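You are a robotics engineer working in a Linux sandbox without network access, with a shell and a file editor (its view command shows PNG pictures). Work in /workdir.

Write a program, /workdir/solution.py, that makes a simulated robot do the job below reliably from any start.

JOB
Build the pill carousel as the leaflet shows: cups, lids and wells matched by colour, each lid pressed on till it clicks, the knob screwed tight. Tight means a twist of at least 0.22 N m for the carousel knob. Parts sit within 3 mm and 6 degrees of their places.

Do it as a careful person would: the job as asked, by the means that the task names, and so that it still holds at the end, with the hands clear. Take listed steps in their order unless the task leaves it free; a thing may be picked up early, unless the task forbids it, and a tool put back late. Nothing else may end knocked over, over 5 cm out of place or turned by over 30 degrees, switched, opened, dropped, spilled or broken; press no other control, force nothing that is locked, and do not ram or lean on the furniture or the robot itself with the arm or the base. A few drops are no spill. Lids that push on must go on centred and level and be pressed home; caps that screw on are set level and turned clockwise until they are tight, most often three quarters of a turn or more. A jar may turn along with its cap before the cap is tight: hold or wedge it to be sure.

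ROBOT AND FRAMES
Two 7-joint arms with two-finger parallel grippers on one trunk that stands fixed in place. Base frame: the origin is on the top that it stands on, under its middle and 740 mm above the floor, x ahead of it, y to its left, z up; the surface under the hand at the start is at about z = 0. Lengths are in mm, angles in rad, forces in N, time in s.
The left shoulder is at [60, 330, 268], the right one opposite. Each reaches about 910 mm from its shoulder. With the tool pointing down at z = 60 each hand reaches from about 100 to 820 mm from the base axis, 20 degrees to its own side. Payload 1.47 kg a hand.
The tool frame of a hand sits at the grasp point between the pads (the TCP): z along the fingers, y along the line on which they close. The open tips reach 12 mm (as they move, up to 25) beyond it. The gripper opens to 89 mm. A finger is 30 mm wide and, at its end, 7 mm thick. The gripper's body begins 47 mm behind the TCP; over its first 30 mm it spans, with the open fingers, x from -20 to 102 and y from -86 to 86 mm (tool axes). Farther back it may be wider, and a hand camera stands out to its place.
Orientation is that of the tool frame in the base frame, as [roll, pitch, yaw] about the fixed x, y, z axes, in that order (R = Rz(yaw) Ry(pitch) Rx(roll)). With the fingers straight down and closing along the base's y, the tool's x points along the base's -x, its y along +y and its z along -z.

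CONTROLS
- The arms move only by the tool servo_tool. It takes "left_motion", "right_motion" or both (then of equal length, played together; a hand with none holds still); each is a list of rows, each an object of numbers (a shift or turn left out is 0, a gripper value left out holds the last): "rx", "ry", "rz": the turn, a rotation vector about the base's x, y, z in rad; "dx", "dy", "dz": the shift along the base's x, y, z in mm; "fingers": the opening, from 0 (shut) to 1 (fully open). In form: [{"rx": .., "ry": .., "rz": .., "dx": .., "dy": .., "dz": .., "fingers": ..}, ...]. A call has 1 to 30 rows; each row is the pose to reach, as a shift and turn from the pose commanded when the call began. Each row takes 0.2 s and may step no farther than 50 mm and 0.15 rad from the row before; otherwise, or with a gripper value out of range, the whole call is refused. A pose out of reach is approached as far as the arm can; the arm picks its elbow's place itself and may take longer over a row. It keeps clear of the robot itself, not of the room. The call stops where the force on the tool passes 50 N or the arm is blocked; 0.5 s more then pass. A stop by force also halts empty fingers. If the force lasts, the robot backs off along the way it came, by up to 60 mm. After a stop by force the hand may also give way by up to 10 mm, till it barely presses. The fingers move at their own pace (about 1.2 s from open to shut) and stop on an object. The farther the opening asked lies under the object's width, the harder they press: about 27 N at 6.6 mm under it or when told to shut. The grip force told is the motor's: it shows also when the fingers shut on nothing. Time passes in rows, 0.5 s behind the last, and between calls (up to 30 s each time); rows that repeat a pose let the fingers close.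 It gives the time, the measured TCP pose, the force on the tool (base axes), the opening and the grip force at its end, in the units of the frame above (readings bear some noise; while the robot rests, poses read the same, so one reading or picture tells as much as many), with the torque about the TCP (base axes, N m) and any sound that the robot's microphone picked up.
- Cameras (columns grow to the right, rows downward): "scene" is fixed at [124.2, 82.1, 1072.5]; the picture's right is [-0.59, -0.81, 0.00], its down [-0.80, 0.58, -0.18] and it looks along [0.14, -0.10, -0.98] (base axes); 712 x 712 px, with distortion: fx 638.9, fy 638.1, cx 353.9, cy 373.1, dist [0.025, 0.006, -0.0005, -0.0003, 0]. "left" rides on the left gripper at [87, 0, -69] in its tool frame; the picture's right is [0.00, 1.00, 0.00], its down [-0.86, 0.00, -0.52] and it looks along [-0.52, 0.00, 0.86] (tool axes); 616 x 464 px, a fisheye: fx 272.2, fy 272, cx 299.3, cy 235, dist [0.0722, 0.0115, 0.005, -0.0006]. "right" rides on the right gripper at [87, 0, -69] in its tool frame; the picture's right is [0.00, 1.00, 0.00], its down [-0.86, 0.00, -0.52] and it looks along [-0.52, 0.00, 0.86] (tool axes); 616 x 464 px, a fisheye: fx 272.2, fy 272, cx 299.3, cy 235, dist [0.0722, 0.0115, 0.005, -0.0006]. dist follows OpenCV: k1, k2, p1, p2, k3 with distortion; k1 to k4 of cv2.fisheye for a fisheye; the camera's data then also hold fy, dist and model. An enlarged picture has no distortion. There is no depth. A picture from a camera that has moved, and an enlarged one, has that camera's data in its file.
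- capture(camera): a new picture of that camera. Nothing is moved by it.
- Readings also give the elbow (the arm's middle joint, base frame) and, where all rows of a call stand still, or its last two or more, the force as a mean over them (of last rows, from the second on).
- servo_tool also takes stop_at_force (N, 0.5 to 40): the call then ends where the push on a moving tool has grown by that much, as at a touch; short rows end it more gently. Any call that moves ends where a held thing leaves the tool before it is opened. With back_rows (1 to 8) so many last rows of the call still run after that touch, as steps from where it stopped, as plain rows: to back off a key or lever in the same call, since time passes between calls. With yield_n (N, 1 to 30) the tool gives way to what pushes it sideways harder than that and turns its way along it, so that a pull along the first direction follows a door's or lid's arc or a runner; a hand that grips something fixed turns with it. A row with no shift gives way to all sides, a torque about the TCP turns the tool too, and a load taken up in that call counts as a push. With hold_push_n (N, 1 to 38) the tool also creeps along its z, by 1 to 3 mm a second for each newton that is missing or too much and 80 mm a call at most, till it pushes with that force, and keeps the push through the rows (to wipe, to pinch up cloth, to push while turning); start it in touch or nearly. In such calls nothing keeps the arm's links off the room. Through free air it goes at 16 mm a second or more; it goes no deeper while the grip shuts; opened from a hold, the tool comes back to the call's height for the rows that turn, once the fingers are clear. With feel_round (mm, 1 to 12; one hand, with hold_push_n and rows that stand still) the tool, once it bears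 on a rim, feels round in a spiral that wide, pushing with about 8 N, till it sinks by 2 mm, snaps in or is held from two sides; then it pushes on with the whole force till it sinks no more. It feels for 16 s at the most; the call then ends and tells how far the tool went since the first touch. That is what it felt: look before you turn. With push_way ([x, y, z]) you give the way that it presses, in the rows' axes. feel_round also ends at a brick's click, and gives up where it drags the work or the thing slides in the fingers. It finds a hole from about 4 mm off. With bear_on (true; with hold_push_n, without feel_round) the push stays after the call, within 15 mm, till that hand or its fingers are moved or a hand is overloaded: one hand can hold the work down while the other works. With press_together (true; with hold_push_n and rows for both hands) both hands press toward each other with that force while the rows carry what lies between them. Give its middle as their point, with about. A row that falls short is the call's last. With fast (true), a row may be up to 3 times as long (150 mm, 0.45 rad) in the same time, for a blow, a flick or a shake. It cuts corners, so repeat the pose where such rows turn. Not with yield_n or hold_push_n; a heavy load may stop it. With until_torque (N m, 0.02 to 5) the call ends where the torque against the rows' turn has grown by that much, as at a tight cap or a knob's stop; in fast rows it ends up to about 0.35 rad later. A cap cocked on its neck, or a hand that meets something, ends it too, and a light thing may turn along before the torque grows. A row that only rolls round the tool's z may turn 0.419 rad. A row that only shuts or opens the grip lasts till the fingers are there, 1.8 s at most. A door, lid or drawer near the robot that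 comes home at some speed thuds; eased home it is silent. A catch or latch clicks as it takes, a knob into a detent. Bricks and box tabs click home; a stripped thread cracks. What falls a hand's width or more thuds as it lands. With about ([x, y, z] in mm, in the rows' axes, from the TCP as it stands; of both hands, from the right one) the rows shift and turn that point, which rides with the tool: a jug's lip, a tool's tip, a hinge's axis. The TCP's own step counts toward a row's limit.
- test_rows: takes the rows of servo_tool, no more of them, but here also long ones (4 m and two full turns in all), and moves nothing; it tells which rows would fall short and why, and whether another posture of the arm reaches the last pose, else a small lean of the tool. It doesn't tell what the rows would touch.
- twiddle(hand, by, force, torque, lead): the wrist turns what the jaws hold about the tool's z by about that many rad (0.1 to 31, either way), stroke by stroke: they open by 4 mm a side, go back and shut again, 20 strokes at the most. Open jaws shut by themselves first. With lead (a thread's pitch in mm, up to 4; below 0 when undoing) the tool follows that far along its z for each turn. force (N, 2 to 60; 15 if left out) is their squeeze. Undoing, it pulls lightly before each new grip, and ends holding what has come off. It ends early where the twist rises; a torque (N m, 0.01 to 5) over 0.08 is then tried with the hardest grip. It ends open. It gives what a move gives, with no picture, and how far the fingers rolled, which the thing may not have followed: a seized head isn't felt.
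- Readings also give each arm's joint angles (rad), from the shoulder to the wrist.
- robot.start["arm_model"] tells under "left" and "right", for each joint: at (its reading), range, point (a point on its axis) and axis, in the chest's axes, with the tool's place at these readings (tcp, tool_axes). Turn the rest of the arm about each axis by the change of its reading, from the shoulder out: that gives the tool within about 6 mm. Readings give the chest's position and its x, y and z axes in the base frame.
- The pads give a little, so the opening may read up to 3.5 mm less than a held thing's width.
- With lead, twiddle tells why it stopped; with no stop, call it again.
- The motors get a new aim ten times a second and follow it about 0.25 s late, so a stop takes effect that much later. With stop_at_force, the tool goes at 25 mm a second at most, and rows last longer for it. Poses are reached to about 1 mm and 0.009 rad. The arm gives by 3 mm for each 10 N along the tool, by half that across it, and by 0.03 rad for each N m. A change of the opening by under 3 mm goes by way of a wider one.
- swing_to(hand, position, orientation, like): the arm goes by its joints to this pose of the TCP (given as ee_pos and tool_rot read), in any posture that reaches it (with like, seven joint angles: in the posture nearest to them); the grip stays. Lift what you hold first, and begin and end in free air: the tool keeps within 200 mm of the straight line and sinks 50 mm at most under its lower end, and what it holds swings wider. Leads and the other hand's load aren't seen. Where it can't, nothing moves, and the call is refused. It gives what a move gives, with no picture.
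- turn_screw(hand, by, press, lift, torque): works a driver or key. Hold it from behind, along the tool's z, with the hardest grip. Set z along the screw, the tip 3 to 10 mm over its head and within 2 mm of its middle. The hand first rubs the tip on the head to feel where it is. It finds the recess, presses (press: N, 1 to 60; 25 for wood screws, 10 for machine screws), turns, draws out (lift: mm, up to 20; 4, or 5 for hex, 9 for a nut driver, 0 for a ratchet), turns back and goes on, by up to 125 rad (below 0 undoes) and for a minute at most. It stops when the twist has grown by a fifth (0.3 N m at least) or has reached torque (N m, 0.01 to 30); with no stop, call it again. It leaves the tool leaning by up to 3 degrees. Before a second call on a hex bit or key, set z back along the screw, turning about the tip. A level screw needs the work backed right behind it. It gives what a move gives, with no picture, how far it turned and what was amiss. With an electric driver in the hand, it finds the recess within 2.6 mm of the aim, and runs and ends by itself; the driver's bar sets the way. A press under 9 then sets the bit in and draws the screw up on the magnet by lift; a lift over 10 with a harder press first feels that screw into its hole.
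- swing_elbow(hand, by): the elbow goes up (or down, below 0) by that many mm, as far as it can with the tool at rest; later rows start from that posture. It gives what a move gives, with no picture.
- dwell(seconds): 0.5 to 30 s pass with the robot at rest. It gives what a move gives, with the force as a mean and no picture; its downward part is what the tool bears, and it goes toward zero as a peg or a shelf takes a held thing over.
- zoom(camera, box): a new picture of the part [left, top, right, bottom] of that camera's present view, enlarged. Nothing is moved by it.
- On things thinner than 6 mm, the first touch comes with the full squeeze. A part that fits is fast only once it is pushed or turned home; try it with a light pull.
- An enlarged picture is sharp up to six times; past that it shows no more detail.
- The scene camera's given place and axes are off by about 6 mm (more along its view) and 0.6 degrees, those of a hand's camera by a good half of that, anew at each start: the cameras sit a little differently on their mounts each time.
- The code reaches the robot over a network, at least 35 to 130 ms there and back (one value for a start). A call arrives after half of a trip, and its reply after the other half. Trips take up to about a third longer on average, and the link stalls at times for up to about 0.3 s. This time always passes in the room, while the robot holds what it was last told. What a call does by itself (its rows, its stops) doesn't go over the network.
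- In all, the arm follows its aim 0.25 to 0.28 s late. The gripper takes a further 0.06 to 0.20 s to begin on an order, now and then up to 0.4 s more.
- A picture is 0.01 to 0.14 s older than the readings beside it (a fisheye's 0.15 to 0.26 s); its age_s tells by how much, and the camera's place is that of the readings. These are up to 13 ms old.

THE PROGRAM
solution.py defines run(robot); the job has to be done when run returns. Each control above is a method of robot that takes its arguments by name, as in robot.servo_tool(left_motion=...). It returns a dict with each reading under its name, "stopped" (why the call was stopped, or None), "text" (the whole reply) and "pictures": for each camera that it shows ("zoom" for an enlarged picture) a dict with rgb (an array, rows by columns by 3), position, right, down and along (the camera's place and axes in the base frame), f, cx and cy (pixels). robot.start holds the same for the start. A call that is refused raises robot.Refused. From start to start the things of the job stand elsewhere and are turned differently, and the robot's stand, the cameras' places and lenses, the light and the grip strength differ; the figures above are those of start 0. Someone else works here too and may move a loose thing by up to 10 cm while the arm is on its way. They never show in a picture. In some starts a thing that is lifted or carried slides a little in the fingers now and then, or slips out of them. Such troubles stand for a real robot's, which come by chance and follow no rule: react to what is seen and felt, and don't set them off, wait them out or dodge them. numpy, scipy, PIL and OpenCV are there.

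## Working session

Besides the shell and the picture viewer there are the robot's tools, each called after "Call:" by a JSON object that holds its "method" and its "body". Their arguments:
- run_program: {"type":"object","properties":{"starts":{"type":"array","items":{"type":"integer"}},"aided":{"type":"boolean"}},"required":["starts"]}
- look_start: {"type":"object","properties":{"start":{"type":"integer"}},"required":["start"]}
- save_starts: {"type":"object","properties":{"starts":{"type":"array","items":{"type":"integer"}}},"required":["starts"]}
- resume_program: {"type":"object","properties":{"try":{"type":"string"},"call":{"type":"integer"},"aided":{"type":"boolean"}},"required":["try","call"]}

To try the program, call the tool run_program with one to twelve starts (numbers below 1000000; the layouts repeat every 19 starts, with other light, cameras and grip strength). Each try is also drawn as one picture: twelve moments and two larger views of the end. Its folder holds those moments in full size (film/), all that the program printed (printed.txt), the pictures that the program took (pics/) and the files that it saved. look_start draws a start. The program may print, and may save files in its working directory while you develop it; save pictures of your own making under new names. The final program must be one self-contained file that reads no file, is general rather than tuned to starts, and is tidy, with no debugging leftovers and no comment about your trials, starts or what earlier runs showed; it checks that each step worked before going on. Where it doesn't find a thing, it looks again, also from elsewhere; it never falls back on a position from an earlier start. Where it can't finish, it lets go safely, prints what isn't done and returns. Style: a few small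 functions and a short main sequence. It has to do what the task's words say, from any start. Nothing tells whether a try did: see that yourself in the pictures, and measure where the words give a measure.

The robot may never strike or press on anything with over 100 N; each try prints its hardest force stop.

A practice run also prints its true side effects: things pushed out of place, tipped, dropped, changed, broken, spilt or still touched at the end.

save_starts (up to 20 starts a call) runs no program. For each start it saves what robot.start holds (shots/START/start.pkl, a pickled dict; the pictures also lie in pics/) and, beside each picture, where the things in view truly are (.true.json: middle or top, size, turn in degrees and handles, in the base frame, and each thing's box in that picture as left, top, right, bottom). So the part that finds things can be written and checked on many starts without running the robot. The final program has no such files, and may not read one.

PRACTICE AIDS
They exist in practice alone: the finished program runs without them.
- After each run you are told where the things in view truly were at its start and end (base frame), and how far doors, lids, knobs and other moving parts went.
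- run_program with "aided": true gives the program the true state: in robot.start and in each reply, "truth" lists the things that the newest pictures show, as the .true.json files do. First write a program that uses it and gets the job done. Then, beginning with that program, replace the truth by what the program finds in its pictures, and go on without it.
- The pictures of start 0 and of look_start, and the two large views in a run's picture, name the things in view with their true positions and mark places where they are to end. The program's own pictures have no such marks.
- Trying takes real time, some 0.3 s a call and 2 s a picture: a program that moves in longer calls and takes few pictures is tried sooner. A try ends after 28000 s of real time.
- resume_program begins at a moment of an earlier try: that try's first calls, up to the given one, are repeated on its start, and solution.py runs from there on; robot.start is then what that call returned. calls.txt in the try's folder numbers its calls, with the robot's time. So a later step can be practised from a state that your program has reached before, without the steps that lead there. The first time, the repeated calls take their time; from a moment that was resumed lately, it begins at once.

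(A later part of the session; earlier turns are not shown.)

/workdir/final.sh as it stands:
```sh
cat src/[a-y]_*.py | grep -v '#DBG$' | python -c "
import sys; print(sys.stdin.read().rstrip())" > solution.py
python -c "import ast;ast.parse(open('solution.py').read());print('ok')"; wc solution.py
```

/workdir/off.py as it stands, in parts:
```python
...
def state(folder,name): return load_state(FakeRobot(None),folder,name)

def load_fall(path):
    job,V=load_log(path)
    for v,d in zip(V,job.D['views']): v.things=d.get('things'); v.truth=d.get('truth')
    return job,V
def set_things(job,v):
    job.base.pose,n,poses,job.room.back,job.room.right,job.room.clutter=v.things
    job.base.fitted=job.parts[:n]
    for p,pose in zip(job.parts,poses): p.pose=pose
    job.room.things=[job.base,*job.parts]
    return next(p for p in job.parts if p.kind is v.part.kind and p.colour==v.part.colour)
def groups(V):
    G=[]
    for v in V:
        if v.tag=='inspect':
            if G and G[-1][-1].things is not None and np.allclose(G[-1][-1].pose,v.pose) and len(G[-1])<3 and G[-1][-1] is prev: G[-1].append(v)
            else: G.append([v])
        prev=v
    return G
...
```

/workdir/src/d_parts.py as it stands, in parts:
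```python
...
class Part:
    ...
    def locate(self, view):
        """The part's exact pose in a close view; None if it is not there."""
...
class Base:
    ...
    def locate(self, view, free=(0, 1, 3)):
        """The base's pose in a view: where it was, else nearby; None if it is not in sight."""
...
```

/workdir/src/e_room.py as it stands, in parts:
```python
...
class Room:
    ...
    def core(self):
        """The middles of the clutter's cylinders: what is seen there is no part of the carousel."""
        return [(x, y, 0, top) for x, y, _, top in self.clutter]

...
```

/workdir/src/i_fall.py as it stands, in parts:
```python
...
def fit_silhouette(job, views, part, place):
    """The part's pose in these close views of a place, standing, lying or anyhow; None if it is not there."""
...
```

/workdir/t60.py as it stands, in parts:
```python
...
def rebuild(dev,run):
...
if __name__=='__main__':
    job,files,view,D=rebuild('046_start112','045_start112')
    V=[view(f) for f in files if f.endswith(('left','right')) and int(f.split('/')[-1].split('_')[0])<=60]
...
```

```bash
cd /workdir && sh final.sh; grep -v '^$' runs/047_start16/printed.txt | cut -c1-260 | head -60
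```

```text
ok
 1532 10108 77064 solution.py
right 0.8 48 0.6 model 120.0 | right hand would fall short: row 16, 17, 18, 19, 20, 21, 22, 23, 24, 25, 26, 27, 28, 29 (row 16: the arm would meet the robot's body; short by 5.0 mm and 0.0 rad; no clear posture reaches the last pose from here)
right 0.8 48 0.8 model 92.0 | right hand would fall short: row 20, 21, 22, 23, 24, 25, 26, 27, 28, 29 (row 20: the arm would meet the robot's body; short by 5.0 mm and 0.0 rad; no clear posture reaches the last pose from here)
right 0.8 48 1.05 model 64.0 | right hand would fall short: row 20, 21, 22, 23, 24, 25, 26, 27, 28, 29 (row 20: the arm would meet the robot's body; short by 5.0 mm and 0.0 rad; no clear posture reaches the last pose from here)
right 0.8 48 1.2 model 64.0 | right hand would fall short: row 20, 21, 22, 23, 24, 25, 26, 27, 28, 29 (row 20: the arm would meet the robot's body; short by 6.0 mm and 0.0 rad; no clear posture reaches the last pose from here)
right 0.8 48 -0.4 model 92.0 | right hand would fall short: row 19, 20, 21, 22, 23, 24, 25, 26, 27, 28, 29 (row 19: the arm would meet the robot's body; short by 4.0 mm and 0.0 rad; no clear posture reaches the last pose from here)
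right 0.8 48 -0.6 model 68.0 | right hand would fall short: row 20, 21, 22, 23, 24, 25, 26, 27, 28, 29 (row 20: the arm would meet the robot's body; short by 6.0 mm and 0.0 rad; no clear posture reaches the last pose from here)
right 0.8 48 -0.75 model 64.0 | right hand would fall short: row 20, 21, 22, 23, 24, 25, 26, 27, 28, 29 (row 20: the arm would meet the robot's body; short by 5.0 mm and 0.0 rad; no clear posture reaches the last pose from here)
right 0.8 0 0.6 model 116.0 | right hand would fall short: row 16, 17, 18, 19, 20, 21, 22, 23, 24, 25, 26, 27, 28, 29 (row 16: the arm would meet the robot's body; short by 4.0 mm and 0.0 rad; no clear posture reaches the last pose from here)
right 0.8 0 0.8 model 88.0 | right hand would fall short: row 18, 19, 20, 21, 22, 23, 24, 25, 26, 27, 28, 29 (row 18: the arm would meet the robot's body; short by 6.0 mm and 0.0 rad; no clear posture reaches the last pose from here)
right 0.8 0 1.05 model 76.0 | right hand would fall short: row 19, 20, 21, 22, 23, 24, 25, 26, 27, 28, 29 (row 19: the arm would meet the robot's body; short by 7.0 mm and 0.0 rad; no clear posture reaches the last pose from here)
right 0.8 0 1.2 model 76.0 | right hand would fall short: row 19, 20, 21, 22, 23, 24, 25, 26, 27, 28, 29 (row 19: the arm would meet the robot's body; short by 5.0 mm and 0.0 rad; no clear posture reaches the last pose from here)
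right 0.8 0 -0.4 model 92.0 | right hand would fall short: row 17, 18, 19, 20, 21, 22, 23, 24, 25, 26, 27, 28, 29 (row 17: the arm would meet the robot's body; short by 4.0 mm and 0.0 rad; no clear posture reaches the last pose from here)
right 0.8 0 -0.6 model 80.0 | right hand would fall short: row 17, 18, 19, 20, 21, 22, 23, 24, 25, 26, 27, 28, 29 (row 17: the arm would meet the robot's body; short by 3.0 mm and 0.0 rad; no clear posture reaches the last pose from here)
right 0.8 0 -0.75 model 80.0 | right hand would fall short: row 18, 19, 20, 21, 22, 23, 24, 25, 26, 27, 28, 29 (row 18: the arm would meet the robot's body; short by 6.0 mm and 0.0 rad; no clear posture reaches the last pose from here)
right 0.0 48 0.6 model 120.0 | right hand would fall short: row 14, 15, 16, 17, 18, 19, 20, 21, 22, 23, 24, 25, 26, 27, 28, 29 (row 14: the arm would meet the robot's body; short by 5.0 mm and 0.0 rad; no clear posture reaches the last pose from here)
right 0.0 48 0.8 model 92.0 | right hand would fall short: row 20, 21, 22, 23, 24, 25, 26, 27, 28, 29 (row 20: the arm would meet the robot's body; short by 6.0 mm and 0.0 rad; no clear posture reaches the last pose from here)
right 0.0 48 1.05 model 64.0 | right hand would fall short: row 19, 20, 21, 22, 23, 24, 25, 26, 27, 28, 29 (row 19: the arm would meet the robot's body; short by 3.0 mm and 0.0 rad; no clear posture reaches the last pose from here)
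right 0.0 48 1.2 model 64.0 | right hand would fall short: row 20, 21, 22, 23, 24, 25, 26, 27, 28, 29 (row 20: the arm would meet the robot's body; short by 6.0 mm and 0.0 rad; no clear posture reaches the last pose from here)
right 0.0 48 -0.4 model 92.0 | right hand would fall short: row 19, 20, 21, 22, 23, 24, 25, 26, 27, 28, 29 (row 19: the arm would meet the robot's body; short by 7.0 mm and 0.0 rad; no clear posture reaches the last pose from here)
right 0.0 48 -0.6 model 68.0 | right hand would fall short: row 19, 20, 21, 22, 23, 24, 25, 26, 27, 28, 29 (row 19: the arm would meet the robot's body; short by 4.0 mm and 0.0 rad; no clear posture reaches the last pose from here)
right 0.0 48 -0.75 model 64.0 | right hand would fall short: row 20, 21, 22, 23, 24, 25, 26, 27, 28, 29 (row 20: the arm would meet the robot's body; short by 6.0 mm and 0.0 rad; no clear posture reaches the last pose from here)
right 0.0 0 0.6 model 116.0 | right hand would fall short: row 15, 16, 17, 18, 19, 20, 21, 22, 23, 24, 25, 26, 27, 28, 29 (row 15: the arm would meet the robot's body; short by 6.0 mm and 0.0 rad; no clear posture reaches the last pose from here)
right 0.0 0 0.8 model 88.0 | right hand would fall short: row 16, 17, 18, 19, 20, 21, 22, 23, 24, 25, 26, 27, 28, 29 (row 16: the arm would meet the robot's body; short by 3.0 mm and 0.0 rad; no clear posture reaches the last pose from here)
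right 0.0 0 1.05 model 76.0 | right hand would fall short: row 17, 18, 19, 20, 21, 22, 23, 24, 25, 26, 27, 28, 29 (row 17: the arm would meet the robot's body; short by 4.0 mm and 0.0 rad; no clear posture reaches the last pose from here)
right 0.0 0 1.2 model 76.0 | right hand would fall short: row 18, 19, 20, 21, 22, 23, 24, 25, 26, 27, 28, 29 (row 18: the arm would meet the robot's body; short by 6.0 mm and 0.0 rad; no clear posture reaches the last pose from here)
right 0.0 0 -0.4 model 92.0 | right hand would fall short: row 16, 17, 18, 19, 20, 21, 22, 23, 24, 25, 26, 27, 28, 29 (row 16: the arm would meet the robot's body; short by 6.0 mm and 0.0 rad; no clear posture reaches the last pose from here)
right 0.0 0 -0.6 model 80.0 | right hand would fall short: row 16, 17, 18, 19, 20, 21, 22, 23, 24, 25, 26, 27, 28, 29 (row 16: the arm would meet the robot's body; short by 5.0 mm and 0.0 rad; no clear posture reaches the last pose from here)
right 0.0 0 -0.75 model 80.0 | right hand would fall short: row 16, 17, 18, 19, 20, 21, 22, 23, 24, 25, 26, 27, 28, 29 (row 16: the arm would meet the robot's body; short by 4.0 mm and 0.0 rad; no clear posture reaches the last pose from here)
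left 0.8 48 0.6 model 120.0 | left hand would fall short: row 16, 17, 18, 19, 20, 21, 22, 23, 24, 25, 26, 27, 28, 29 (row 16: the arm would meet the robot's body; short by 4.0 mm and 0.0 rad; no clear posture reaches the last pose from here)
left 0.8 48 0.8 model 92.0 | left hand would fall short: row 20, 21, 22, 23, 24, 25, 26, 27, 28, 29 (row 20: the arm would meet the robot's body; short by 4.0 mm and 0.0 rad; no clear posture reaches the last pose from here)
left 0.8 48 1.05 model 64.0 | left hand would fall short: row 20, 21, 22, 23, 24, 25, 26, 27, 28, 29 (row 20: the arm would meet the robot's body; short by 4.0 mm and 0.0 rad; no clear posture reaches the last pose from here)
left 0.8 48 1.2 model 64.0 | left hand would fall short: row 20, 21, 22, 23, 24, 25, 26, 27, 28, 29 (row 20: the arm would meet the robot's body; short by 4.0 mm and 0.0 rad; no clear posture reaches the last pose from here)
left 0.8 48 -0.4 model 92.0 | left hand would fall short: row 19, 20, 21, 22, 23, 24, 25, 26, 27, 28, 29 (row 19: the arm would meet the robot's body; short by 5.0 mm and 0.0 rad; no clear posture reaches the last pose from here)
left 0.8 48 -0.6 model 68.0 | left hand would fall short: row 20, 21, 22, 23, 24, 25, 26, 27, 28, 29 (row 20: the arm would meet the robot's body; short by 6.0 mm and 0.0 rad; no clear posture reaches the last pose from here)
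left 0.8 48 -0.75 model 64.0 | left hand would fall short: row 20, 21, 22, 23, 24, 25, 26, 27, 28, 29 (row 20: the arm would meet the robot's body; short by 5.0 mm and 0.0 rad; no clear posture reaches the last pose from here)
left 0.8 0 0.6 model 116.0 | left hand would fall short: row 16, 17, 18, 19, 20, 21, 22, 23, 24, 25, 26, 27, 28, 29 (row 16: the arm would meet the robot's body; short by 4.0 mm and 0.0 rad; no clear posture reaches the last pose from here)
left 0.8 0 0.8 model 88.0 | left hand would fall short: row 18, 19, 20, 21, 22, 23, 24, 25, 26, 27, 28, 29 (row 18: the arm would meet the robot's body; short by 6.0 mm and 0.0 rad; no clear posture reaches the last pose from here)
left 0.8 0 1.05 model 76.0 | left hand would fall short: row 19, 20, 21, 22, 23, 24, 25, 26, 27, 28, 29 (row 19: the arm would meet the robot's body; short by 7.0 mm and 0.0 rad; no clear posture reaches the last pose from here)
left 0.8 0 1.2 model 76.0 | left hand would fall short: row 19, 20, 21, 22, 23, 24, 25, 26, 27, 28, 29 (row 19: the arm would meet the robot's body; short by 5.0 mm and 0.0 rad; no clear posture reaches the last pose from here)
left 0.8 0 -0.4 model 92.0 | left hand would fall short: row 17, 18, 19, 20, 21, 22, 23, 24, 25, 26, 27, 28, 29 (row 17: the arm would meet the robot's body; short by 5.0 mm and 0.0 rad; no clear posture reaches the last pose from here)
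left 0.8 0 -0.6 model 80.0 | left hand would fall short: row 17, 18, 19, 20, 21, 22, 23, 24, 25, 26, 27, 28, 29 (row 17: the arm would meet the robot's body; short by 4.0 mm and 0.0 rad; no clear posture reaches the last pose from here)
left 0.8 0 -0.75 model 80.0 | left hand would fall short: row 18, 19, 20, 21, 22, 23, 24, 25, 26, 27, 28, 29 (row 18: the arm would meet the robot's body; short by 7.0 mm and 0.0 rad; no clear posture reaches the last pose from here)
```

```bash
cd /workdir && sed -n 1,92p src/h_steps.py; sed -n 97,116p src/d_parts.py; sed -n 55,78p src/i_fall.py; sed -n 155,196p src/i_fall.py; sed -n 262,290p src/i_fall.py; grep -n "core()" src/*.py
```

```text
# ---------------------------------------------------------------- looking round

def look_round(hand):
    """Whole pictures from high over this arm's side of the table, the last from its resting place."""
    views = []
    for inward, reach, look in (1.0, TUCKED[0], np.pi), (0.2, 420, 1.6):
        if hand.visit(hand.around(hand.side * inward, reach, TUCKED[1]), hand.side * (inward - look)):
            views.append(hand.look())
    hand.retire()
    return views + [hand.look()]


def look_elsewhere(hand):
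    """Whole pictures from some places, picked at random, over this arm's side of the table."""
    views = []
    for inward, reach, look in hand.job.random.uniform((-0.6, 300, -np.pi), (1.4, 480, np.pi), (6, 3)):
        if hand.visit(hand.around(hand.side * inward, reach, 290), look):
            views.append(hand.look())
    return views


def look_at_base(hand, base, twist):
    """Close views of the base from four sides and several heights, and whole pictures from the higher ones."""
    close, whole, inward = [], [], bearing(hand.shoulder - base.pose[:3])
    stations = (0, 50, 250), (1.6, -50, HOVER), (-1.0, -50, HOVER), (-2.4, 50, 220), (2.6, 0, 200), (0.8, 0, 200)
    for turn, aside, height in stations:
        yaw = inward + turn + twist
        over = base.pose[:3] + aside * heading(yaw + np.pi / 2) + height * UP
        if len(close) < 4 and any(hand.visit(over + nearer * heading(inward), yaw) for nearer in (0, 50, 100, 150)):
            close.append(hand.look(base.pose[:3] + DISC_TOP * UP, 115))
            whole += [hand.look()] if height > HOVER else []
    return close, whole


def spot_base(job, views):
    """Puts the base where these whole pictures show its outline best."""
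    points = grid((50, job.room.right), (job.room.back, 500), 3)
    job.base.pose[:3] = points.reshape(-1, 3)[ring_evidence(views, points, BASE_RADIUS, DISC_TOP).argmax()]


def map_table(job, views):
    """Finds the parts and the clutter in these whole pictures."""
    find_parts(views, job.parts, job.base.cylinders(), job.table_grid())
    job.room = Room(views, [job.base, *job.parts])


def review_parts(job, known):
    """Finds the other upright loose parts anew, as one may have been moved into the way of this one."""
    views = [view for hand in job.hands for view in look_round(hand) + look_elsewhere(hand)]
    find_parts(views, [part for part in job.loose if not part.fallen and part is not known],
               job.base.cylinders() + job.room.core() + known.cylinders(), job.table_grid())


def calibrate_on_base(job, hand):
    """Calibrates a hand's camera, looking for the base anew if need be; gives the whole pictures that it took."""
    for twist in 0, 0.4, -0.4, 0.8:
        close, whole = look_at_base(hand, job.base, twist)
        if calibrate(hand, close, job.base):
            return whole
        spot_base(job, [view for either in job.hands for view in look_round(either)])
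    raise Trouble(f'the {hand.name} camera does not find the base')


def survey(job):
    """Finds the base, calibrates both cameras on it, and maps the table."""
    views = [hand.first_view for hand in job.hands]
    for hand in job.hands:
        hand.choose_rest()
    for hand in job.hands:
        views += look_round(hand)
    job.room = Room(views, [])
    spot_base(job, views)
    map_table(job, views)
    for hand in job.hands:
        views += calibrate_on_base(job, hand)
    map_table(job, views)
    for hand in job.hands * 2:
        if any(part.pose is None for part in job.parts):
            views += look_elsewhere(hand)
            map_table(job, views)
    job.room.clutter = job.room.clutter[job.room.clutter[:, 3] > 80]   # a missing part is among the low things
    for part in job.parts:
        if part.pose is None:
            part.pose, part.fallen = search(job, part), True
            part.merit = 0  #DBG
    job.room = Room(views, job.room.things)
    job.log += [dump(view, 'survey') for view in views]  #DBG
    print('  found', ' '.join(f'{p.colour[:2]}{p.kind.name[0]}:' + (f'{p.merit:.2f}' if p.pose is not None else 'NONE') for p in job.loose))  #DBG


# ---------------------------------------------------------------- taking a part

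def find_parts(views, wanted, taken, points):
    """Gives the wanted parts the points that suit their shape and colour best, outside of the taken cylinders."""
    offers = []
    for part in wanted:
        part.pose = None
    for kind in {part.kind for part in wanted}:
        evidence = ring_evidence(views, points, *((COVER_RADIUS, 2) if kind is COVER else (kind.radius, kind.height)))
        for (strength, foot), part in product(peaks(evidence, points, 0.3)[:40], wanted):
            if part.kind is kind:
                offers.append((strength - 0.5 * part.colour_error(views, foot), part, foot))
    for merit, part, foot in sorted(offers, key=lambda offer: -offer[0]):
        vacant = all(np.hypot(x - foot[0], y - foot[1]) > radius + 10 for x, y, radius, _ in taken)
        if merit > 0.1 and part.pose is None and vacant:
            part.pose = np.r_[foot, 0, 0, 0]
            taken = taken + part.cylinders()
            part.merit = merit  #DBG


class Base:
    """The carousel's base with the parts fitted to it; its own x axis points at the red well."""


def likely_places(job, views, part):
    """Points at which these whole pictures show a patch of the part's look and size, best first."""
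    points, (radius, height) = job.table_grid()[::2, ::2], body(part.kind)
    size = np.sqrt(radius * max(radius, height / 2)) / 4   # in steps of the grid
    allowed = np.ones(points.shape[:2], bool)
    for x, y, r, _ in [*job.room.core(), *FIXTURES]:
        allowed &= np.hypot(points[..., 0] - x, points[..., 1] - y) > r + 10
    images, places = [likeness(job, view, part) for view in views], []
    for level in 12, 40, 70:
        total, weights = 0, 0.3
        for view, image in zip(views, images):
            patch = view.sample(points + level * UP, image.clip(0))
            inner, outer = blurred(patch, size / 2), blurred(patch, 2 * size)
            seen = blurred(view.sample(points + level * UP, np.float32(image != 0)), size / 2)
            weight = seen * (300 / np.linalg.norm(points - view.eye, axis=-1).clip(300)) ** 3
            total, weights = total + weight * (inner - outer) / (seen + 0.1), weights + weight
        over_base = np.linalg.norm(points - job.base.pose[:3], axis=-1) < BASE_RADIUS + radius
        places += peaks(total / weights * (allowed & (over_base | (level < 20))), points + level * UP, 0.12)
    print('  places', [(round(float(s), 2), p) for s, p in sorted(places, key=lambda place: -place[0])[:4]])  #DBG
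    return [point for _, point in sorted(places, key=lambda place: -place[0])]




def inspect(job, part, place):
    """Looks at a place from all round; gives the part's pose there, or None."""
    views = list(islice(views_round(job, place, 40 + body(part.kind)[0]), 3))
    job.log += [dict(dump(view, 'inspect', part, place), things=things_now(job)) for view in views]  #DBG
    pose = fit_silhouette(job, views, part, place) if len(views) > 1 else None
    if pose is None or any(np.hypot(x - pose[0], y - pose[1]) < 10 for x, y, *_ in job.room.core()):
        return None
    return pose


def on_its_seat(job, part):
    """The pose of a part that has dropped onto its seat; None if it is not there."""
    seated = replace(part, pose=job.base.seat(part) + np.r_[part.kind.thread * UP, 0, 0, 0])
    view = next(views_round(job, seated.pose[:3], 60), None)
    return view and seated.locate(view)


def search(job, part):
    """Looks for a part from where the hands are, on its seat, and then from elsewhere; gives its pose."""
    views, tried = [hand.look() for hand in job.hands if not hand.resting], []
    if (pose := on_its_seat(job, part)) is not None:
        print('  on its seat', part, pose)  #DBG
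        return pose
    further = (look(hand) for look in (look_round, look_elsewhere) for hand in job.hands)
    for more in chain([[]] if views else [], further):
        views += more
        job.log += [dict(dump(view, 'search', part), things=things_now(job)) for view in views if not hasattr(view, 'logged') and not setattr(view, 'logged', 1)]  #DBG
        for place in likely_places(job, views, part)[:4]:
            if all(np.linalg.norm((place - other)[:2]) > 25 for other in tried):
                tried.append(place)
                if (pose := inspect(job, part, place)) is not None:
                    return pose
    raise Trouble(f'{part} is not to be found')


def pinch(job, kind, line, stances):
    """A place for a part's middle, in the tool's axes, at which the pads cover enough of a line through it; or None.

    In each stance, a tilt of the tool and a lean of the part, the finger tips stay over the part's lowest point."""
    x, z = np.mgrid[-30:31:2, 0:40:1].reshape(2, -1)
    pick_up(hand, part, position, grip)
    set_down(hand, [spot, *spots], yaws)


def recover(job, part):
    """Finds a part that is not where it was, and stands it upright if it has fallen over."""
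    for _ in range(5):
        seen = None if part.pose is None else inspect(job, part, part.pose[:3] + 15 * UP)
        part.fallen, part.pose = True, None
        part.pose = search(job, part) if seen is None else seen
        if not part.pose[4:].any():
            part.fallen = False
            return
        turn_over(job, part)
    raise Trouble(f'{part} does not stand upright')


src/h_steps.py:51:               job.base.cylinders() + job.room.core() + known.cylinders(), job.table_grid())
src/i_fall.py:62:    for x, y, r, _ in [*job.room.core(), *FIXTURES]:
src/i_fall.py:162:    if pose is None or any(np.hypot(x - pose[0], y - pose[1]) < 10 for x, y, *_ in job.room.core()):
```

```bash
cd /workdir && grep -h -A3 "AGAIN" runs/04[0136]_start*/printed.txt runs/038_start*/printed.txt | grep places | sed 's/array//g; s/  */ /g' | cut -c1-150 | head -40; cat > t67.py <<'E'
from t60 import *
import io,contextlib
job,files,view,D=rebuild('046_start112','045_start112')
N=lambda f:int(f.split('/')[-1].split('_')[0]); F={N(f):f for f in files}
S=state('046_start112',15); job.room=S.room; job.room.things=[job.base]; job.base.fitted=job.parts[:15]
G=[((404,407,410),(560,248)),((425,428,431),(146,-545)),((465,468,472),(345,165)),((492,496,499),(565,298)),((502,505,508),(335,160)),((581,584,587),(482,255))]
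for ns,p in G:
    W=[view(F[n],'right' if n<575 else 'left') for n in ns]
    for k in (4,7,12,15,16,18):
        part=job.parts[k]
        with contextlib.redirect_stdout(io.StringIO()): pose=fit_silhouette(job,W,part,np.r_[p,12.])
        if pose is not None:
            q=replace(part,pose=pose); r=[]
            for v in W: q.locate(v); r.append(q.note)
            print(p,part,np.round(pose,1),r if not pose[4:].any() else 'fallen',flush=True)
E
OMP_NUM_THREADS=1 python t67.py
```

```text
 places [(0.53, ([518., 116., 12.])), (0.34, ([430., 360., 12.])), (0.31, ([406., 452., 12.]))]
 places []
 places [(0.22, ([ 266., -320., 12.]))]
 places [(0.52, ([ 354., -100., 12.])), (0.49, ([370., -88., 40.])), (0.44, ([382., -76., 70.]))]
 places [(0.26, ([498., 220., 12.])), (0.19, ([530., 80., 12.])), (0.19, ([466., -4., 12.])), (0.17, ([246., 588., 12.]))]
 places [(0.53, ([426., 120., 12.])), (0.28, ([338., 288., 12.])), (0.22, ([594., -88., 12.])), (0.2, ([266., 288., 12.]))]
 places [(0.52, ([410., -68., 12.])), (0.25, ([594., -96., 12.])), (0.18, ([ 242., -240., 70.])), (0.14, ([ 782., -136., 12.]))]
 places [(0.3, ([ 154., -108., 12.])), (0.28, ([306., -16., 12.])), (0.19, ([ -58., -272., 12.])), (0.18, ([-58., -64., 12.]))]
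 places [(0.21, ([490., 360., 12.]))]
 places [(0.35, ([414., 76., 12.])), (0.21, ([490., 360., 12.]))]
 places [(0.53, ([446., 8., 12.])), (0.31, ([498., 360., 12.]))]
 places []
 places [(0.24, ([ 262., -320., 12.]))]
 places [(0.52, ([370., 220., 12.])), (0.23, ([502., 524., 12.])), (0.21, ([502., 456., 12.]))]
 places [(0.48, ([426., 368., 12.])), (0.43, ([522., 544., 12.])), (0.4, ([418., 552., 12.])), (0.29, ([502., 576., 12.]))]
 places [(0.52, ([ 194., -232., 12.]))]
 places [(0.52, ([578., 200., 12.]))]
 places [(0.52, ([442., -16., 12.])), (0.19, ([438., 264., 12.])), (0.17, ([438., 320., 12.])), (0.17, ([438., 376., 12.]))]
 places [(0.52, ([ 414., -436., 12.]))]
 places [(0.43, ([ 462., -108., 12.])), (0.13, ([254., -44., 70.])), (0.13, ([210., -52., 40.])), (0.12, ([174., -56., 12.]))]
 places [(0.53, ([446., 200., 12.])), (0.22, ([358., 424., 12.])), (0.18, ([338., 428., 12.])), (0.18, ([350., 344., 12.]))]
 places [(0.52, ([470., 160., 12.])), (0.22, ([506., 504., 12.])), (0.21, ([502., 456., 12.]))]
 places [(0.53, ([338., 104., 12.])), (0.27, ([418., 360., 12.])), (0.21, ([438., 360., 12.]))]
 places [(0.52, ([ 250., -240., 12.]))]
 places [(0.45, ([234., 328., 12.])), (0.27, ([274., 496., 12.])), (0.27, ([274., 472., 12.])), (0.23, ([270., 560., 12.]))]
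 places [(0.38, ([114., 240., 12.])), (0.32, ([246., 448., 12.])), (0.29, ([174., 448., 12.])), (0.28, ([242., 204., 12.]))]
 places [(0.44, ([114., 240., 12.])), (0.28, ([-38., -60., 12.])), (0.22, ([ 82., 400., 12.])), (0.22, ([226., 220., 12.]))]
 places [(0.27, ([702., 512., 12.])), (0.25, ([702., 296., 12.])), (0.25, ([702., 348., 12.])), (0.25, ([702., 80., 12.]))]
 places [(0.31, ([110., 236., 12.])), (0.15, ([ -6., -92., 12.])), (0.14, ([250., 76., 12.])), (0.12, ([ 26., 400., 12.]))]
 places [(0.39, ([110., 236., 12.])), (0.18, ([ 26., -64., 12.])), (0.14, ([-130., -120., 12.])), (0.14, ([ 58., 404., 12.]))]
 places [(0.34, ([702., 220., 12.])), (0.21, ([702., -40., 12.])), (0.2, ([102., 236., 12.])), (0.15, ([302., 16., 12.]))]
 places [(0.55, ([ 30., -240., 12.])), (0.44, ([154., -84., 70.])), (0.43, ([178., -76., 40.])), (0.42, ([202., -68., 12.]))]
 places [(0.2, ([ 34., -236., 12.])), (0.17, ([ 682., -228., 12.])), (0.16, ([ 702., -532., 12.])), (0.16, ([ 246., -584., 12.]))]
 places [(0.36, ([ 34., -236., 12.])), (0.16, ([ 682., -228., 12.])), (0.16, ([ 702., -532., 12.])), (0.16, ([698., 8., 12.]))]
 places [(0.55, ([ 30., -236., 12.])), (0.34, ([ 574., -584., 12.])), (0.28, ([ 10., -584., 12.])), (0.28, ([ 134., -584., 12.]))]
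 places [(0.12, ([-46., -52., 12.]))]
 places [(0.2, ([ 30., -236., 12.])), (0.17, ([ 702., -532., 12.])), (0.17, ([ 682., -228., 12.])), (0.16, ([ 702., -364., 12.]))]
 places [(0.36, ([ 30., -236., 12.])), (0.16, ([ 702., -532., 12.])), (0.16, ([ 682., -228., 12.])), (0.16, ([ 702., -364., 12.]))]
 places [(0.35, ([ 246., -584., 12.])), (0.31, ([ 166., -584., 12.])), (0.28, ([ 122., -584., 12.])), (0.26, ([ 30., -228., 12.]))]
 places [(0.33, ([ 166., -584., 12.])), (0.33, ([ 246., -584., 12.])), (0.33, ([ 34., -232., 12.])), (0.31, ([ 122., -584., 12.]))]
(146, -545) the blue lid [ 140.1 -561.4    0.     0.     0.     0. ] [(0.87, 0.21), (0.83, 0.16), (0.83, 0.2)]
```

```bash
cd /workdir && cat > t68.py <<'E'
from off import *
import io,contextlib,sys
for d in sorted(glob.glob('runs/04[0136]_start*')+glob.glob('runs/038_start*'))[int(sys.argv[1])::2]:
    if 'silhouette' not in open(d+'/printed.txt').read(): continue
    job,V=load_fall(d)
    for W in groups(V):
        if len(W)<2: continue
        part=set_things(job,W[0])
        with contextlib.redirect_stdout(io.StringIO()): pose=fit_silhouette(job,W,part,W[0].pose)
        if pose is not None and not pose[4:].any():
            q=replace(part,pose=pose); r=[]
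            for v in W: q.locate(v); r.append(q.note)
            print(d,part,np.round(pose[:2]),r,any(np.hypot(x - pose[0], y - pose[1]) < 10 for x, y, *_ in job.room.core()),flush=True)
E
(OMP_NUM_THREADS=1 timeout 560 python t68.py 0 > m0.txt 2>&1 &) ; OMP_NUM_THREADS=1 timeout 560 python t68.py 1 > m1.txt 2>&1; sleep 5; cat m0.txt m1.txt | sort -V
```

```text
runs/038_start41 the green lid [ 251. -239.] [(0.73, 0.12), (0.89, 0.16), (0.83, 0.14)] False
runs/038_start42 the grey cup [237. 326.] [(0.87, 0.06), (0.88, 0.07), (0.94, 0.06)] False
runs/038_start45 the grey cup [114. 234.] [(0.76, 0.1), (0.85, 0.17), (1.0, 0.05)] False
runs/038_start51 the green cup [529. 266.] [(0.86, 0.32), (0.88, 0.23), (0.97, 0.19)] False
runs/038_start51 the green cup [598. 269.] [(0.86, 0.33), (0.93, 0.15), (0.96, 0.16)] False
runs/038_start53 the blue lid [ 407. -174.] [(0.79, 0.21), (0.84, 0.19), (0.89, 0.17)] Falsebash: 12448 Killed                     OMP_NUM_THREADS=1 timeout 560 python t68.py 1 > m1.txt 2>&1
```

```bash
cd /workdir; ls; wc -l src/*; cat src/h_steps.py
```

```text
armfit.py
brief.sh
build.sh
cal.pkl
chk.py
e1.py
e2.py
e3.py
e4.py
ed.py
endmont.py
exp.py
exp_acc.py
exp_body.py
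exp_col.py
exp_data.py
exp_drop.py
exp_flip.py
exp_self.py
exp_swing.py
final.sh
fit0.py
geo.py
kin.py
knobpose.pkl
lib.py
m0.txt
m1.txt
merits0.pkl
merits1.pkl
mkexp.sh
mont.py
off.py
old
pics
proj.py
runs
self_q.pkl
shots
solution.py
src
start0
summ.sh
t1.py
t10.py
t11.py
t12.py
t13.py
t14.py
t15.py
t16.py
t17.py
t18.py
t19.py
t2.py
t20.py
t21.py
t22.py
t23.py
t24.py
t25.py
t26.py
t27.py
t28.py
t29.py
t3.py
t30.py
t31.py
t32.py
t33.py
t34.py
t35.py
t36.py
t37.py
t38.py
t39.py
t4.py
t40.py
t41.py
t42.py
t43.py
t44.py
t45.py
t46.py
t47.py
t48.py
t49.py
t5.py
t50.py
t51.py
t6.py
t60.py
t61.py
t62.py
t63.py
t64.py
t65.py
t66.py
t67.py
t68.py
t7.py
t8.py
t9.py
t_cal.py
t_det.py
t_det2.py
t_grip.py
t_plan.py
t_room.py
t_wood.py
v
   52 src/a_head.py
   92 src/b_kin.py
  167 src/c_view.py
  203 src/d_parts.py
   64 src/e_room.py
  211 src/f_hand.py
   35 src/g_job.py
  344 src/h_steps.py
  278 src/i_fall.py
   65 src/k_knob.py
   58 src/m_main.py
   48 src/z_exp.py
 1617 total
# ---------------------------------------------------------------- looking round

def look_round(hand):
    """Whole pictures from high over this arm's side of the table, the last from its resting place."""
    views = []
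    for inward, reach, look in (1.0, TUCKED[0], np.pi), (0.2, 420, 1.6):
        if hand.visit(hand.around(hand.side * inward, reach, TUCKED[1]), hand.side * (inward - look)):
            views.append(hand.look())
    hand.retire()
    return views + [hand.look()]


def look_elsewhere(hand):
    """Whole pictures from some places, picked at random, over this arm's side of the table."""
    views = []
    for inward, reach, look in hand.job.random.uniform((-0.6, 300, -np.pi), (1.4, 480, np.pi), (6, 3)):
        if hand.visit(hand.around(hand.side * inward, reach, 290), look):
            views.append(hand.look())
    return views


def look_at_base(hand, base, twist):
    """Close views of the base from four sides and several heights, and whole pictures from the higher ones."""
    close, whole, inward = [], [], bearing(hand.shoulder - base.pose[:3])
    stations = (0, 50, 250), (1.6, -50, HOVER), (-1.0, -50, HOVER), (-2.4, 50, 220), (2.6, 0, 200), (0.8, 0, 200)
    for turn, aside, height in stations:
        yaw = inward + turn + twist
        over = base.pose[:3] + aside * heading(yaw + np.pi / 2) + height * UP
        if len(close) < 4 and any(hand.visit(over + nearer * heading(inward), yaw) for nearer in (0, 50, 100, 150)):
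            close.append(hand.look(base.pose[:3] + DISC_TOP * UP, 115))
            whole += [hand.look()] if height > HOVER else []
    return close, whole


def spot_base(job, views):
    """Puts the base where these whole pictures show its outline best."""
    points = grid((50, job.room.right), (job.room.back, 500), 3)
    job.base.pose[:3] = points.reshape(-1, 3)[ring_evidence(views, points, BASE_RADIUS, DISC_TOP).argmax()]


def map_table(job, views):
    """Finds the parts and the clutter in these whole pictures."""
    find_parts(views, job.parts, job.base.cylinders(), job.table_grid())
    job.room = Room(views, [job.base, *job.parts])


def review_parts(job, known):
    """Finds the other upright loose parts anew, as one may have been moved into the way of this one."""
    views = [view for hand in job.hands for view in look_round(hand) + look_elsewhere(hand)]
    find_parts(views, [part for part in job.loose if not part.fallen and part is not known],
               job.base.cylinders() + job.room.core() + known.cylinders(), job.table_grid())


def calibrate_on_base(job, hand):
    """Calibrates a hand's camera, looking for the base anew if need be; gives the whole pictures that it took."""
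    for twist in 0, 0.4, -0.4, 0.8:
        close, whole = look_at_base(hand, job.base, twist)
        if calibrate(hand, close, job.base):
            return whole
        spot_base(job, [view for either in job.hands for view in look_round(either)])
    raise Trouble(f'the {hand.name} camera does not find the base')


def survey(job):
    """Finds the base, calibrates both cameras on it, and maps the table."""
    views = [hand.first_view for hand in job.hands]
    for hand in job.hands:
        hand.choose_rest()
    for hand in job.hands:
        views += look_round(hand)
    job.room = Room(views, [])
    spot_base(job, views)
    map_table(job, views)
    for hand in job.hands:
        views += calibrate_on_base(job, hand)
    map_table(job, views)
    for hand in job.hands * 2:
        if any(part.pose is None for part in job.parts):
            views += look_elsewhere(hand)
            map_table(job, views)
    job.room.clutter = job.room.clutter[job.room.clutter[:, 3] > 80]   # a missing part is among the low things
    for part in job.parts:
        if part.pose is None:
            part.pose, part.fallen = search(job, part), True
            part.merit = 0  #DBG
    job.room = Room(views, job.room.things)
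    job.log += [dump(view, 'survey') for view in views]  #DBG
    print('  found', ' '.join(f'{p.colour[:2]}{p.kind.name[0]}:' + (f'{p.merit:.2f}' if p.pose is not None else 'NONE') for p in job.loose))  #DBG


# ---------------------------------------------------------------- taking a part

YAWS = np.radians(np.arange(0, 360, 10))
SWIVELS = 0, 0.4, -0.4, 0.8, -0.8, 1.2, -1.2
OPENING = 14      # the open fingers are so much wider than a part
OVER_PARTS = 60   # finger tips at this height clear every loose part


def grasp_pose(kind, foot, yaw, tilt):
    """The tool's pose that grips a part standing on this foot."""
    axes = pointing_down(yaw, tilt)
    tips = foot + (kind.tips + 15 * abs(np.sin(tilt))) * UP + 18 * axes[:, 2] * (1, 1, 0)
    return tips - FINGER_TIP * axes[:, 2], axes


def way_down(hand, part, position, axes, width):
    """The cheapest clear way down to a pose of the tool at a part: its cost and the posture above; or None."""
    best = None
    for swivel in SWIVELS:
        if best and best[0] < 6 * abs(swivel) - ROOMY + 2:
            break
        high = posture(hand, np.r_[position[:2], HOVER], axes, swivel)
        if high is not None and (way := straight_way(hand, high, position)):
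            room = min(hand.clearance(q, width + OPENING, part) for q in way)
            shunned = sum(np.exp(-((high - q) ** 2).sum()) for q in hand.failed)
            cost = 6 * abs(swivel) + 0.5 * abs(high[6]) - room + 6 * shunned
            cost += hand.job.random.uniform(0, hand.job.failures)
            if room > 1.5 and (best is None or cost < best[0]):
                best = cost, high
    return best


def approaches(hand, part, pose, tilt):
    """The clear ways down to a part that stands in this pose, by the index of their yaw."""
    grasps = [grasp_pose(part.kind, pose[:3], yaw, tilt) for yaw in YAWS + pose[3]]
    ways = [way_down(hand, part, position, axes, 2 * part.kind.radius) for position, axes in grasps]
    return {index: way for index, way in enumerate(ways) if way}


def plan_carry(job, part, goals, tilt=0.0):
    """The cheapest carry with this tilt to one of these goals: its cost, hand, first posture and goal; or None."""
    plans = []
    for hand in job.hands:
        takes = approaches(hand, part, part.pose, tilt)
        effort = np.linalg.norm(part.pose[:3] - hand.shoulder) / 100 + 2 * hand.resting
        for goal in goals if takes else ():
            puts = approaches(hand, part, goal, tilt)
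            plans += [(takes[a][0] + puts[b][0] + effort, hand, takes[a][1], goal) for a, b in product(takes, puts)
                      if a == b or part.kind is not COVER or goal[2] == 0]
    return min(plans, key=lambda plan: plan[0], default=None)


def free_spots(job, part):
    """Poses on the table with room round them and in easy reach, the nearest to the part first."""
    points = grid((180, job.room.right), (520, job.base.pose[1] + 420), 25).reshape(-1, 3)
    radius = max(r for _, _, r, _ in Part(part.kind, part.colour, np.zeros(6)).cylinders())
    spots = [point for point in points if min(np.linalg.norm(point[:2] - hand.shoulder[:2]) for hand in job.hands) > 270
             and min(job.room.clearance(np.array([[*point[:2], z, radius]]), part) for z in (5, 60)) > 32]
    here = job.base.pose[:3] if part.pose is None else part.pose[:3]
    return [np.r_[spot, 0, 0, 0] for spot in sorted(spots, key=lambda spot: np.linalg.norm(spot - here))]


def find_room(job, part, planner):
    """What a planner gives; the fingers' margins shrink till it finds a way, and also after many failures."""
    try:
        for job.leeway in range(job.failures // 4 * 2, 16, 2):
            if plan := planner():
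                print('  leeway', job.leeway) if job.leeway else 0  #DBG
                return plan
    finally:
        job.leeway = 0
    raise Trouble(f'no hand can reach {part}')


def choose_carry(job, part, detour):
    """Hand, posture and goal for the next carry: to its seat if a hand can do that well, else to a free spot."""
    seat = job.base.seat(part)
    best = plan_carry(job, part, [seat])
    if detour and (best is None or best[0] > 0):
        spots = [spot for spot in free_spots(job, part)[:24:6] if plan_carry(job, replace(part, pose=spot), [seat])]
        for tilt in 0, -0.25, 0.25, -0.45, 0.45, -0.6, 0.6, -0.75, 0.75:
            plan, penalty = plan_carry(job, part, spots, tilt), 6 + 10 * abs(tilt)
            if plan and (best is None or plan[0] + penalty < best[0]):
                best = plan[0] + penalty, *plan[1:]
            if best and best[0] < 0:
                break
    return best and best[1:]


def sight(hand, part, radius):
    """Measures a part's pose anew from close by."""
    view = hand.look(part.pose[:3] + part.kind.height * UP / 2, radius)
    hand.job.log.append(dump(view, 'take', part, part.pose))  #DBG
    part.pose = part.locate(view)
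    if part.pose is None:
        raise Trouble(f'{part} is not where it was')
    return view


def descend(hand, position, **options):
    reply = hand.move(position, step=4, stop_at_force=5, **options)
    if reply['stopped'] or np.linalg.norm(hand.position - position) > 3.5:
        raise Trouble('the fingers did not get down')


def pick_up(hand, part, position, grip):
    """Lowers the open fingers to a position, takes the part in this grip and lifts it."""
    for over in part.kind.height - part.kind.tips + 4, 0:
        descend(hand, position + over * UP)
    hand.move(gap=0)
    hand.held, hand.grip = part, replace(grip, foot=grip.foot + (position - hand.position) @ hand.axes * (1, 0, 1))
    print(f'{hand.job.reply["time"]:.0f} take', part, hand.name, part.pose, getattr(part, 'note', ''), 'tilt %.2f' % np.arcsin(hand.axes[2, 0]), 'gap', hand.gap, 'grip', hand.grip)  #DBG
    part.pose = None
    hand.check_held()
    hand.lift()


def take(job, part, detour):
    """Picks an upright part up; gives the hand, and the pose to bring it to: its seat or a free spot."""
    hand, above, goal = find_room(job, part, lambda: choose_carry(job, part, detour))
    hand.travel(above)
    if part.kind is COVER:
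        view = sight(hand, part, 105)
        part.pose[3] = part.notch(view, part.pose)
        hand, above, goal = find_room(job, part, lambda: choose_carry(job, part, detour))
        hand.travel(above)
    axes, width = hand.commanded[1], 2 * part.kind.radius
    yaw, tilt = bearing(-axes[:, 0]), np.arcsin(axes[2, 0])
    position, _ = grasp_pose(part.kind, part.pose[:3], yaw, tilt)
    descend(hand, position + (OVER_PARTS - part.kind.tips) * UP, gap=width + OPENING, pause=2)
    sight(hand, part, 40)
    position, _ = grasp_pose(part.kind, part.pose[:3], yaw, tilt)
    pick_up(hand, part, position, Grip((part.pose[:3] - position) @ axes, part.pose[3] - yaw, tilt, width))
    return hand, goal


def postures_over(hand, part, grip, goal, yaws=YAWS):
    """The postures from which a part in this grip can be lowered to a goal, with one of these yaws; best first."""
    turns = [pointing_down(yaw - grip.yaw, grip.tilt) for yaw in yaws]
    ways = filter(None, (way_down(hand, part, goal[:3] - axes @ grip.foot, axes, grip.width) for axes in turns))
    return [q for _, q in sorted(ways, key=lambda way: way[0] + 0.5 * abs(way[1][6] - hand.joints[6]))][:6]


def let_go(hand):
    hand.held = None
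    hand.move(gap=hand.gap + 13, pause=2)
    hand.lift()


def set_down(hand, spots, yaws=YAWS):
    """Sets the held part on the first of these free spots of the table that the hand can reach."""
    part = hand.held
    for spot in spots:
        if postures := postures_over(hand, part, hand.grip, spot, yaws):
            break
    else:
        raise Trouble(f'there is no room for {part}')
    hand.travel(*postures)
    position = spot[:3] - hand.axes @ hand.grip.foot
    hand.move(position + 20 * UP)
    hand.move(position - 8 * UP, step=2, stop_at_force=3)
    part.pose = np.r_[spot[:3], hand.yaw + hand.grip.yaw, 0, 0]
    let_go(hand)


def empty_hands(job):
    """Raises the hands; what one still holds is set down on the table."""
    for hand in job.hands:
        if hand.held:
            hand.lift()
            set_down(hand, free_spots(job, hand.held)[::3])
        elif hand.position[2] < HOVER - 5:
            let_go(hand)


# ---------------------------------------------------------------- fitting a part

def look_for_base(job, hand):
    """Locates the base from where the hand is; gives the view."""
    for view in (hand.look(job.base.pose[:3] + 35 * UP, radius) for radius in (112, 260)):
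        pose = job.base.locate(view)
        job.log.append(dump(view, 'base', None, job.base.pose, len(job.base.fitted)))  #DBG
        if pose is not None:
            job.base.pose = pose
            return view
    raise Trouble('the base is not in sight')


def held_pose(hand):
    """The pose of the part in the hand, checked by sight."""
    part = hand.held
    expected = np.r_[hand.position + hand.axes @ hand.grip.foot, hand.yaw + hand.grip.yaw, 0, 0]
    view = hand.look(expected[:3] + part.kind.height * UP / 2, 100 if part.kind is COVER else 38)
    hand.job.log.append(dump(view, 'held', part, expected))  #DBG
    shape = part.outline((4.5, COVER_RADIUS, FAR)) if part.kind is COVER else part.outline()
    fits = [fit_outline(view, shape, expected, [0, 1, 2], reaches) for reaches in ((1, 1, 1), (2, 1.5, 1.2, 1.2))]
    pose, share = max(fits, key=lambda fit: fit[1] - 0.03 * np.linalg.norm(fit[0] - expected))
    print('     held %.2f' % share, (pose[:3] - expected[:3]) @ hand.axes)  #DBG
    if share < 0.55 or np.linalg.norm(pose - expected) > 2.2:
        raise Trouble(f'{part} has slid in the fingers')
    return np.r_[pose[:2], expected[2:]] if part.kind in (CUP, LID) else expected


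def aim(job, hand):
    """Goes over the held part's seat and measures both; gives the tool's pose that has the part seated."""
    part, base = hand.held, job.base
    for _ in range(3):
        planned = base.seat(part)
        yaws = [planned[3]] if part.kind is COVER else YAWS + hand.grip.yaw
        hand.travel(*postures_over(hand, part, hand.grip, planned, yaws))
        view = look_for_base(job, hand)
        seat = base.seat(part)
        if np.linalg.norm(seat[:2] - planned[:2]) < 10 and abs(wrap(seat[3] - planned[3])) < 0.1:
            break
    if part.kind is LID:
        by_cup, _ = fit_outline(view, outline(base.rim(part.colour)), base.pose, [0, 1], (1.5, 1))
        seat[:2] += by_cup[:2] - base.pose[:2]
    print('     base', base.pose[[0, 1, 3]], base.note)  #DBG
    pose = held_pose(hand)
    turn = turn_z(wrap(seat[3] - pose[3]) * (part.kind is COVER))
    return seat[:3] - turn @ (pose[:3] - hand.position), pointing_down(bearing(-turn @ hand.axes[:, 0]))


def insert(job, hand):
    """Lowers the held part into or onto its seat; a lid is pressed till it clicks."""
    part, kind = hand.held, hand.held.kind
    position, axes = aim(job, hand)
    hand.move(position + (kind.entry - kind.seat + 15) * UP, axes, step=20)
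    position, heard = position + kind.thread * UP, ''
    for beyond, force in [(6, 15), (10, 20), (14, 25)] if kind is LID else [(7, 4)] * 3:
        heard += hand.move(position - beyond * UP, step=2, stop_at_force=force)['text']
        print('     in', hand.position - position, hand.reading('wrist_force'), 'snap' in heard)  #DBG
        if hand.position[2] - position[2] > (1 if kind.thread else 1.5):
            heard += hand.move(pause=8, hold_push_n=10, feel_round=3)['text']
            print('     felt', hand.position - position, hand.reading('wrist_force'))  #DBG
            position[:2] = hand.position[:2]
        elif kind is not LID or 'snap' in heard:
            return
    raise Trouble(f'{part} does not go home')


def check_seated(job, hand, part):
    """Looks whether the part that was let go sits in its place; if not, it counts as loose again."""
    view = look_for_base(job, hand)
    seat = job.base.seat(part)
    _, share = fit_outline(view, outline(job.base.rim(part.colour)), job.base.pose, [0, 1], (2, 1.2))
    twist = wrap(part.notch(view, seat) - seat[3]) if part.kind is COVER else 0
    print('     seated %.2f' % share, 'notch %.1f' % np.degrees(twist) if twist else '')  #DBG
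    if share < 0.3 or abs(twist) > np.radians(3.5):
        job.base.fitted.remove(part)
        part.pose = seat
        raise Trouble(f'{part} does not sit right')
```

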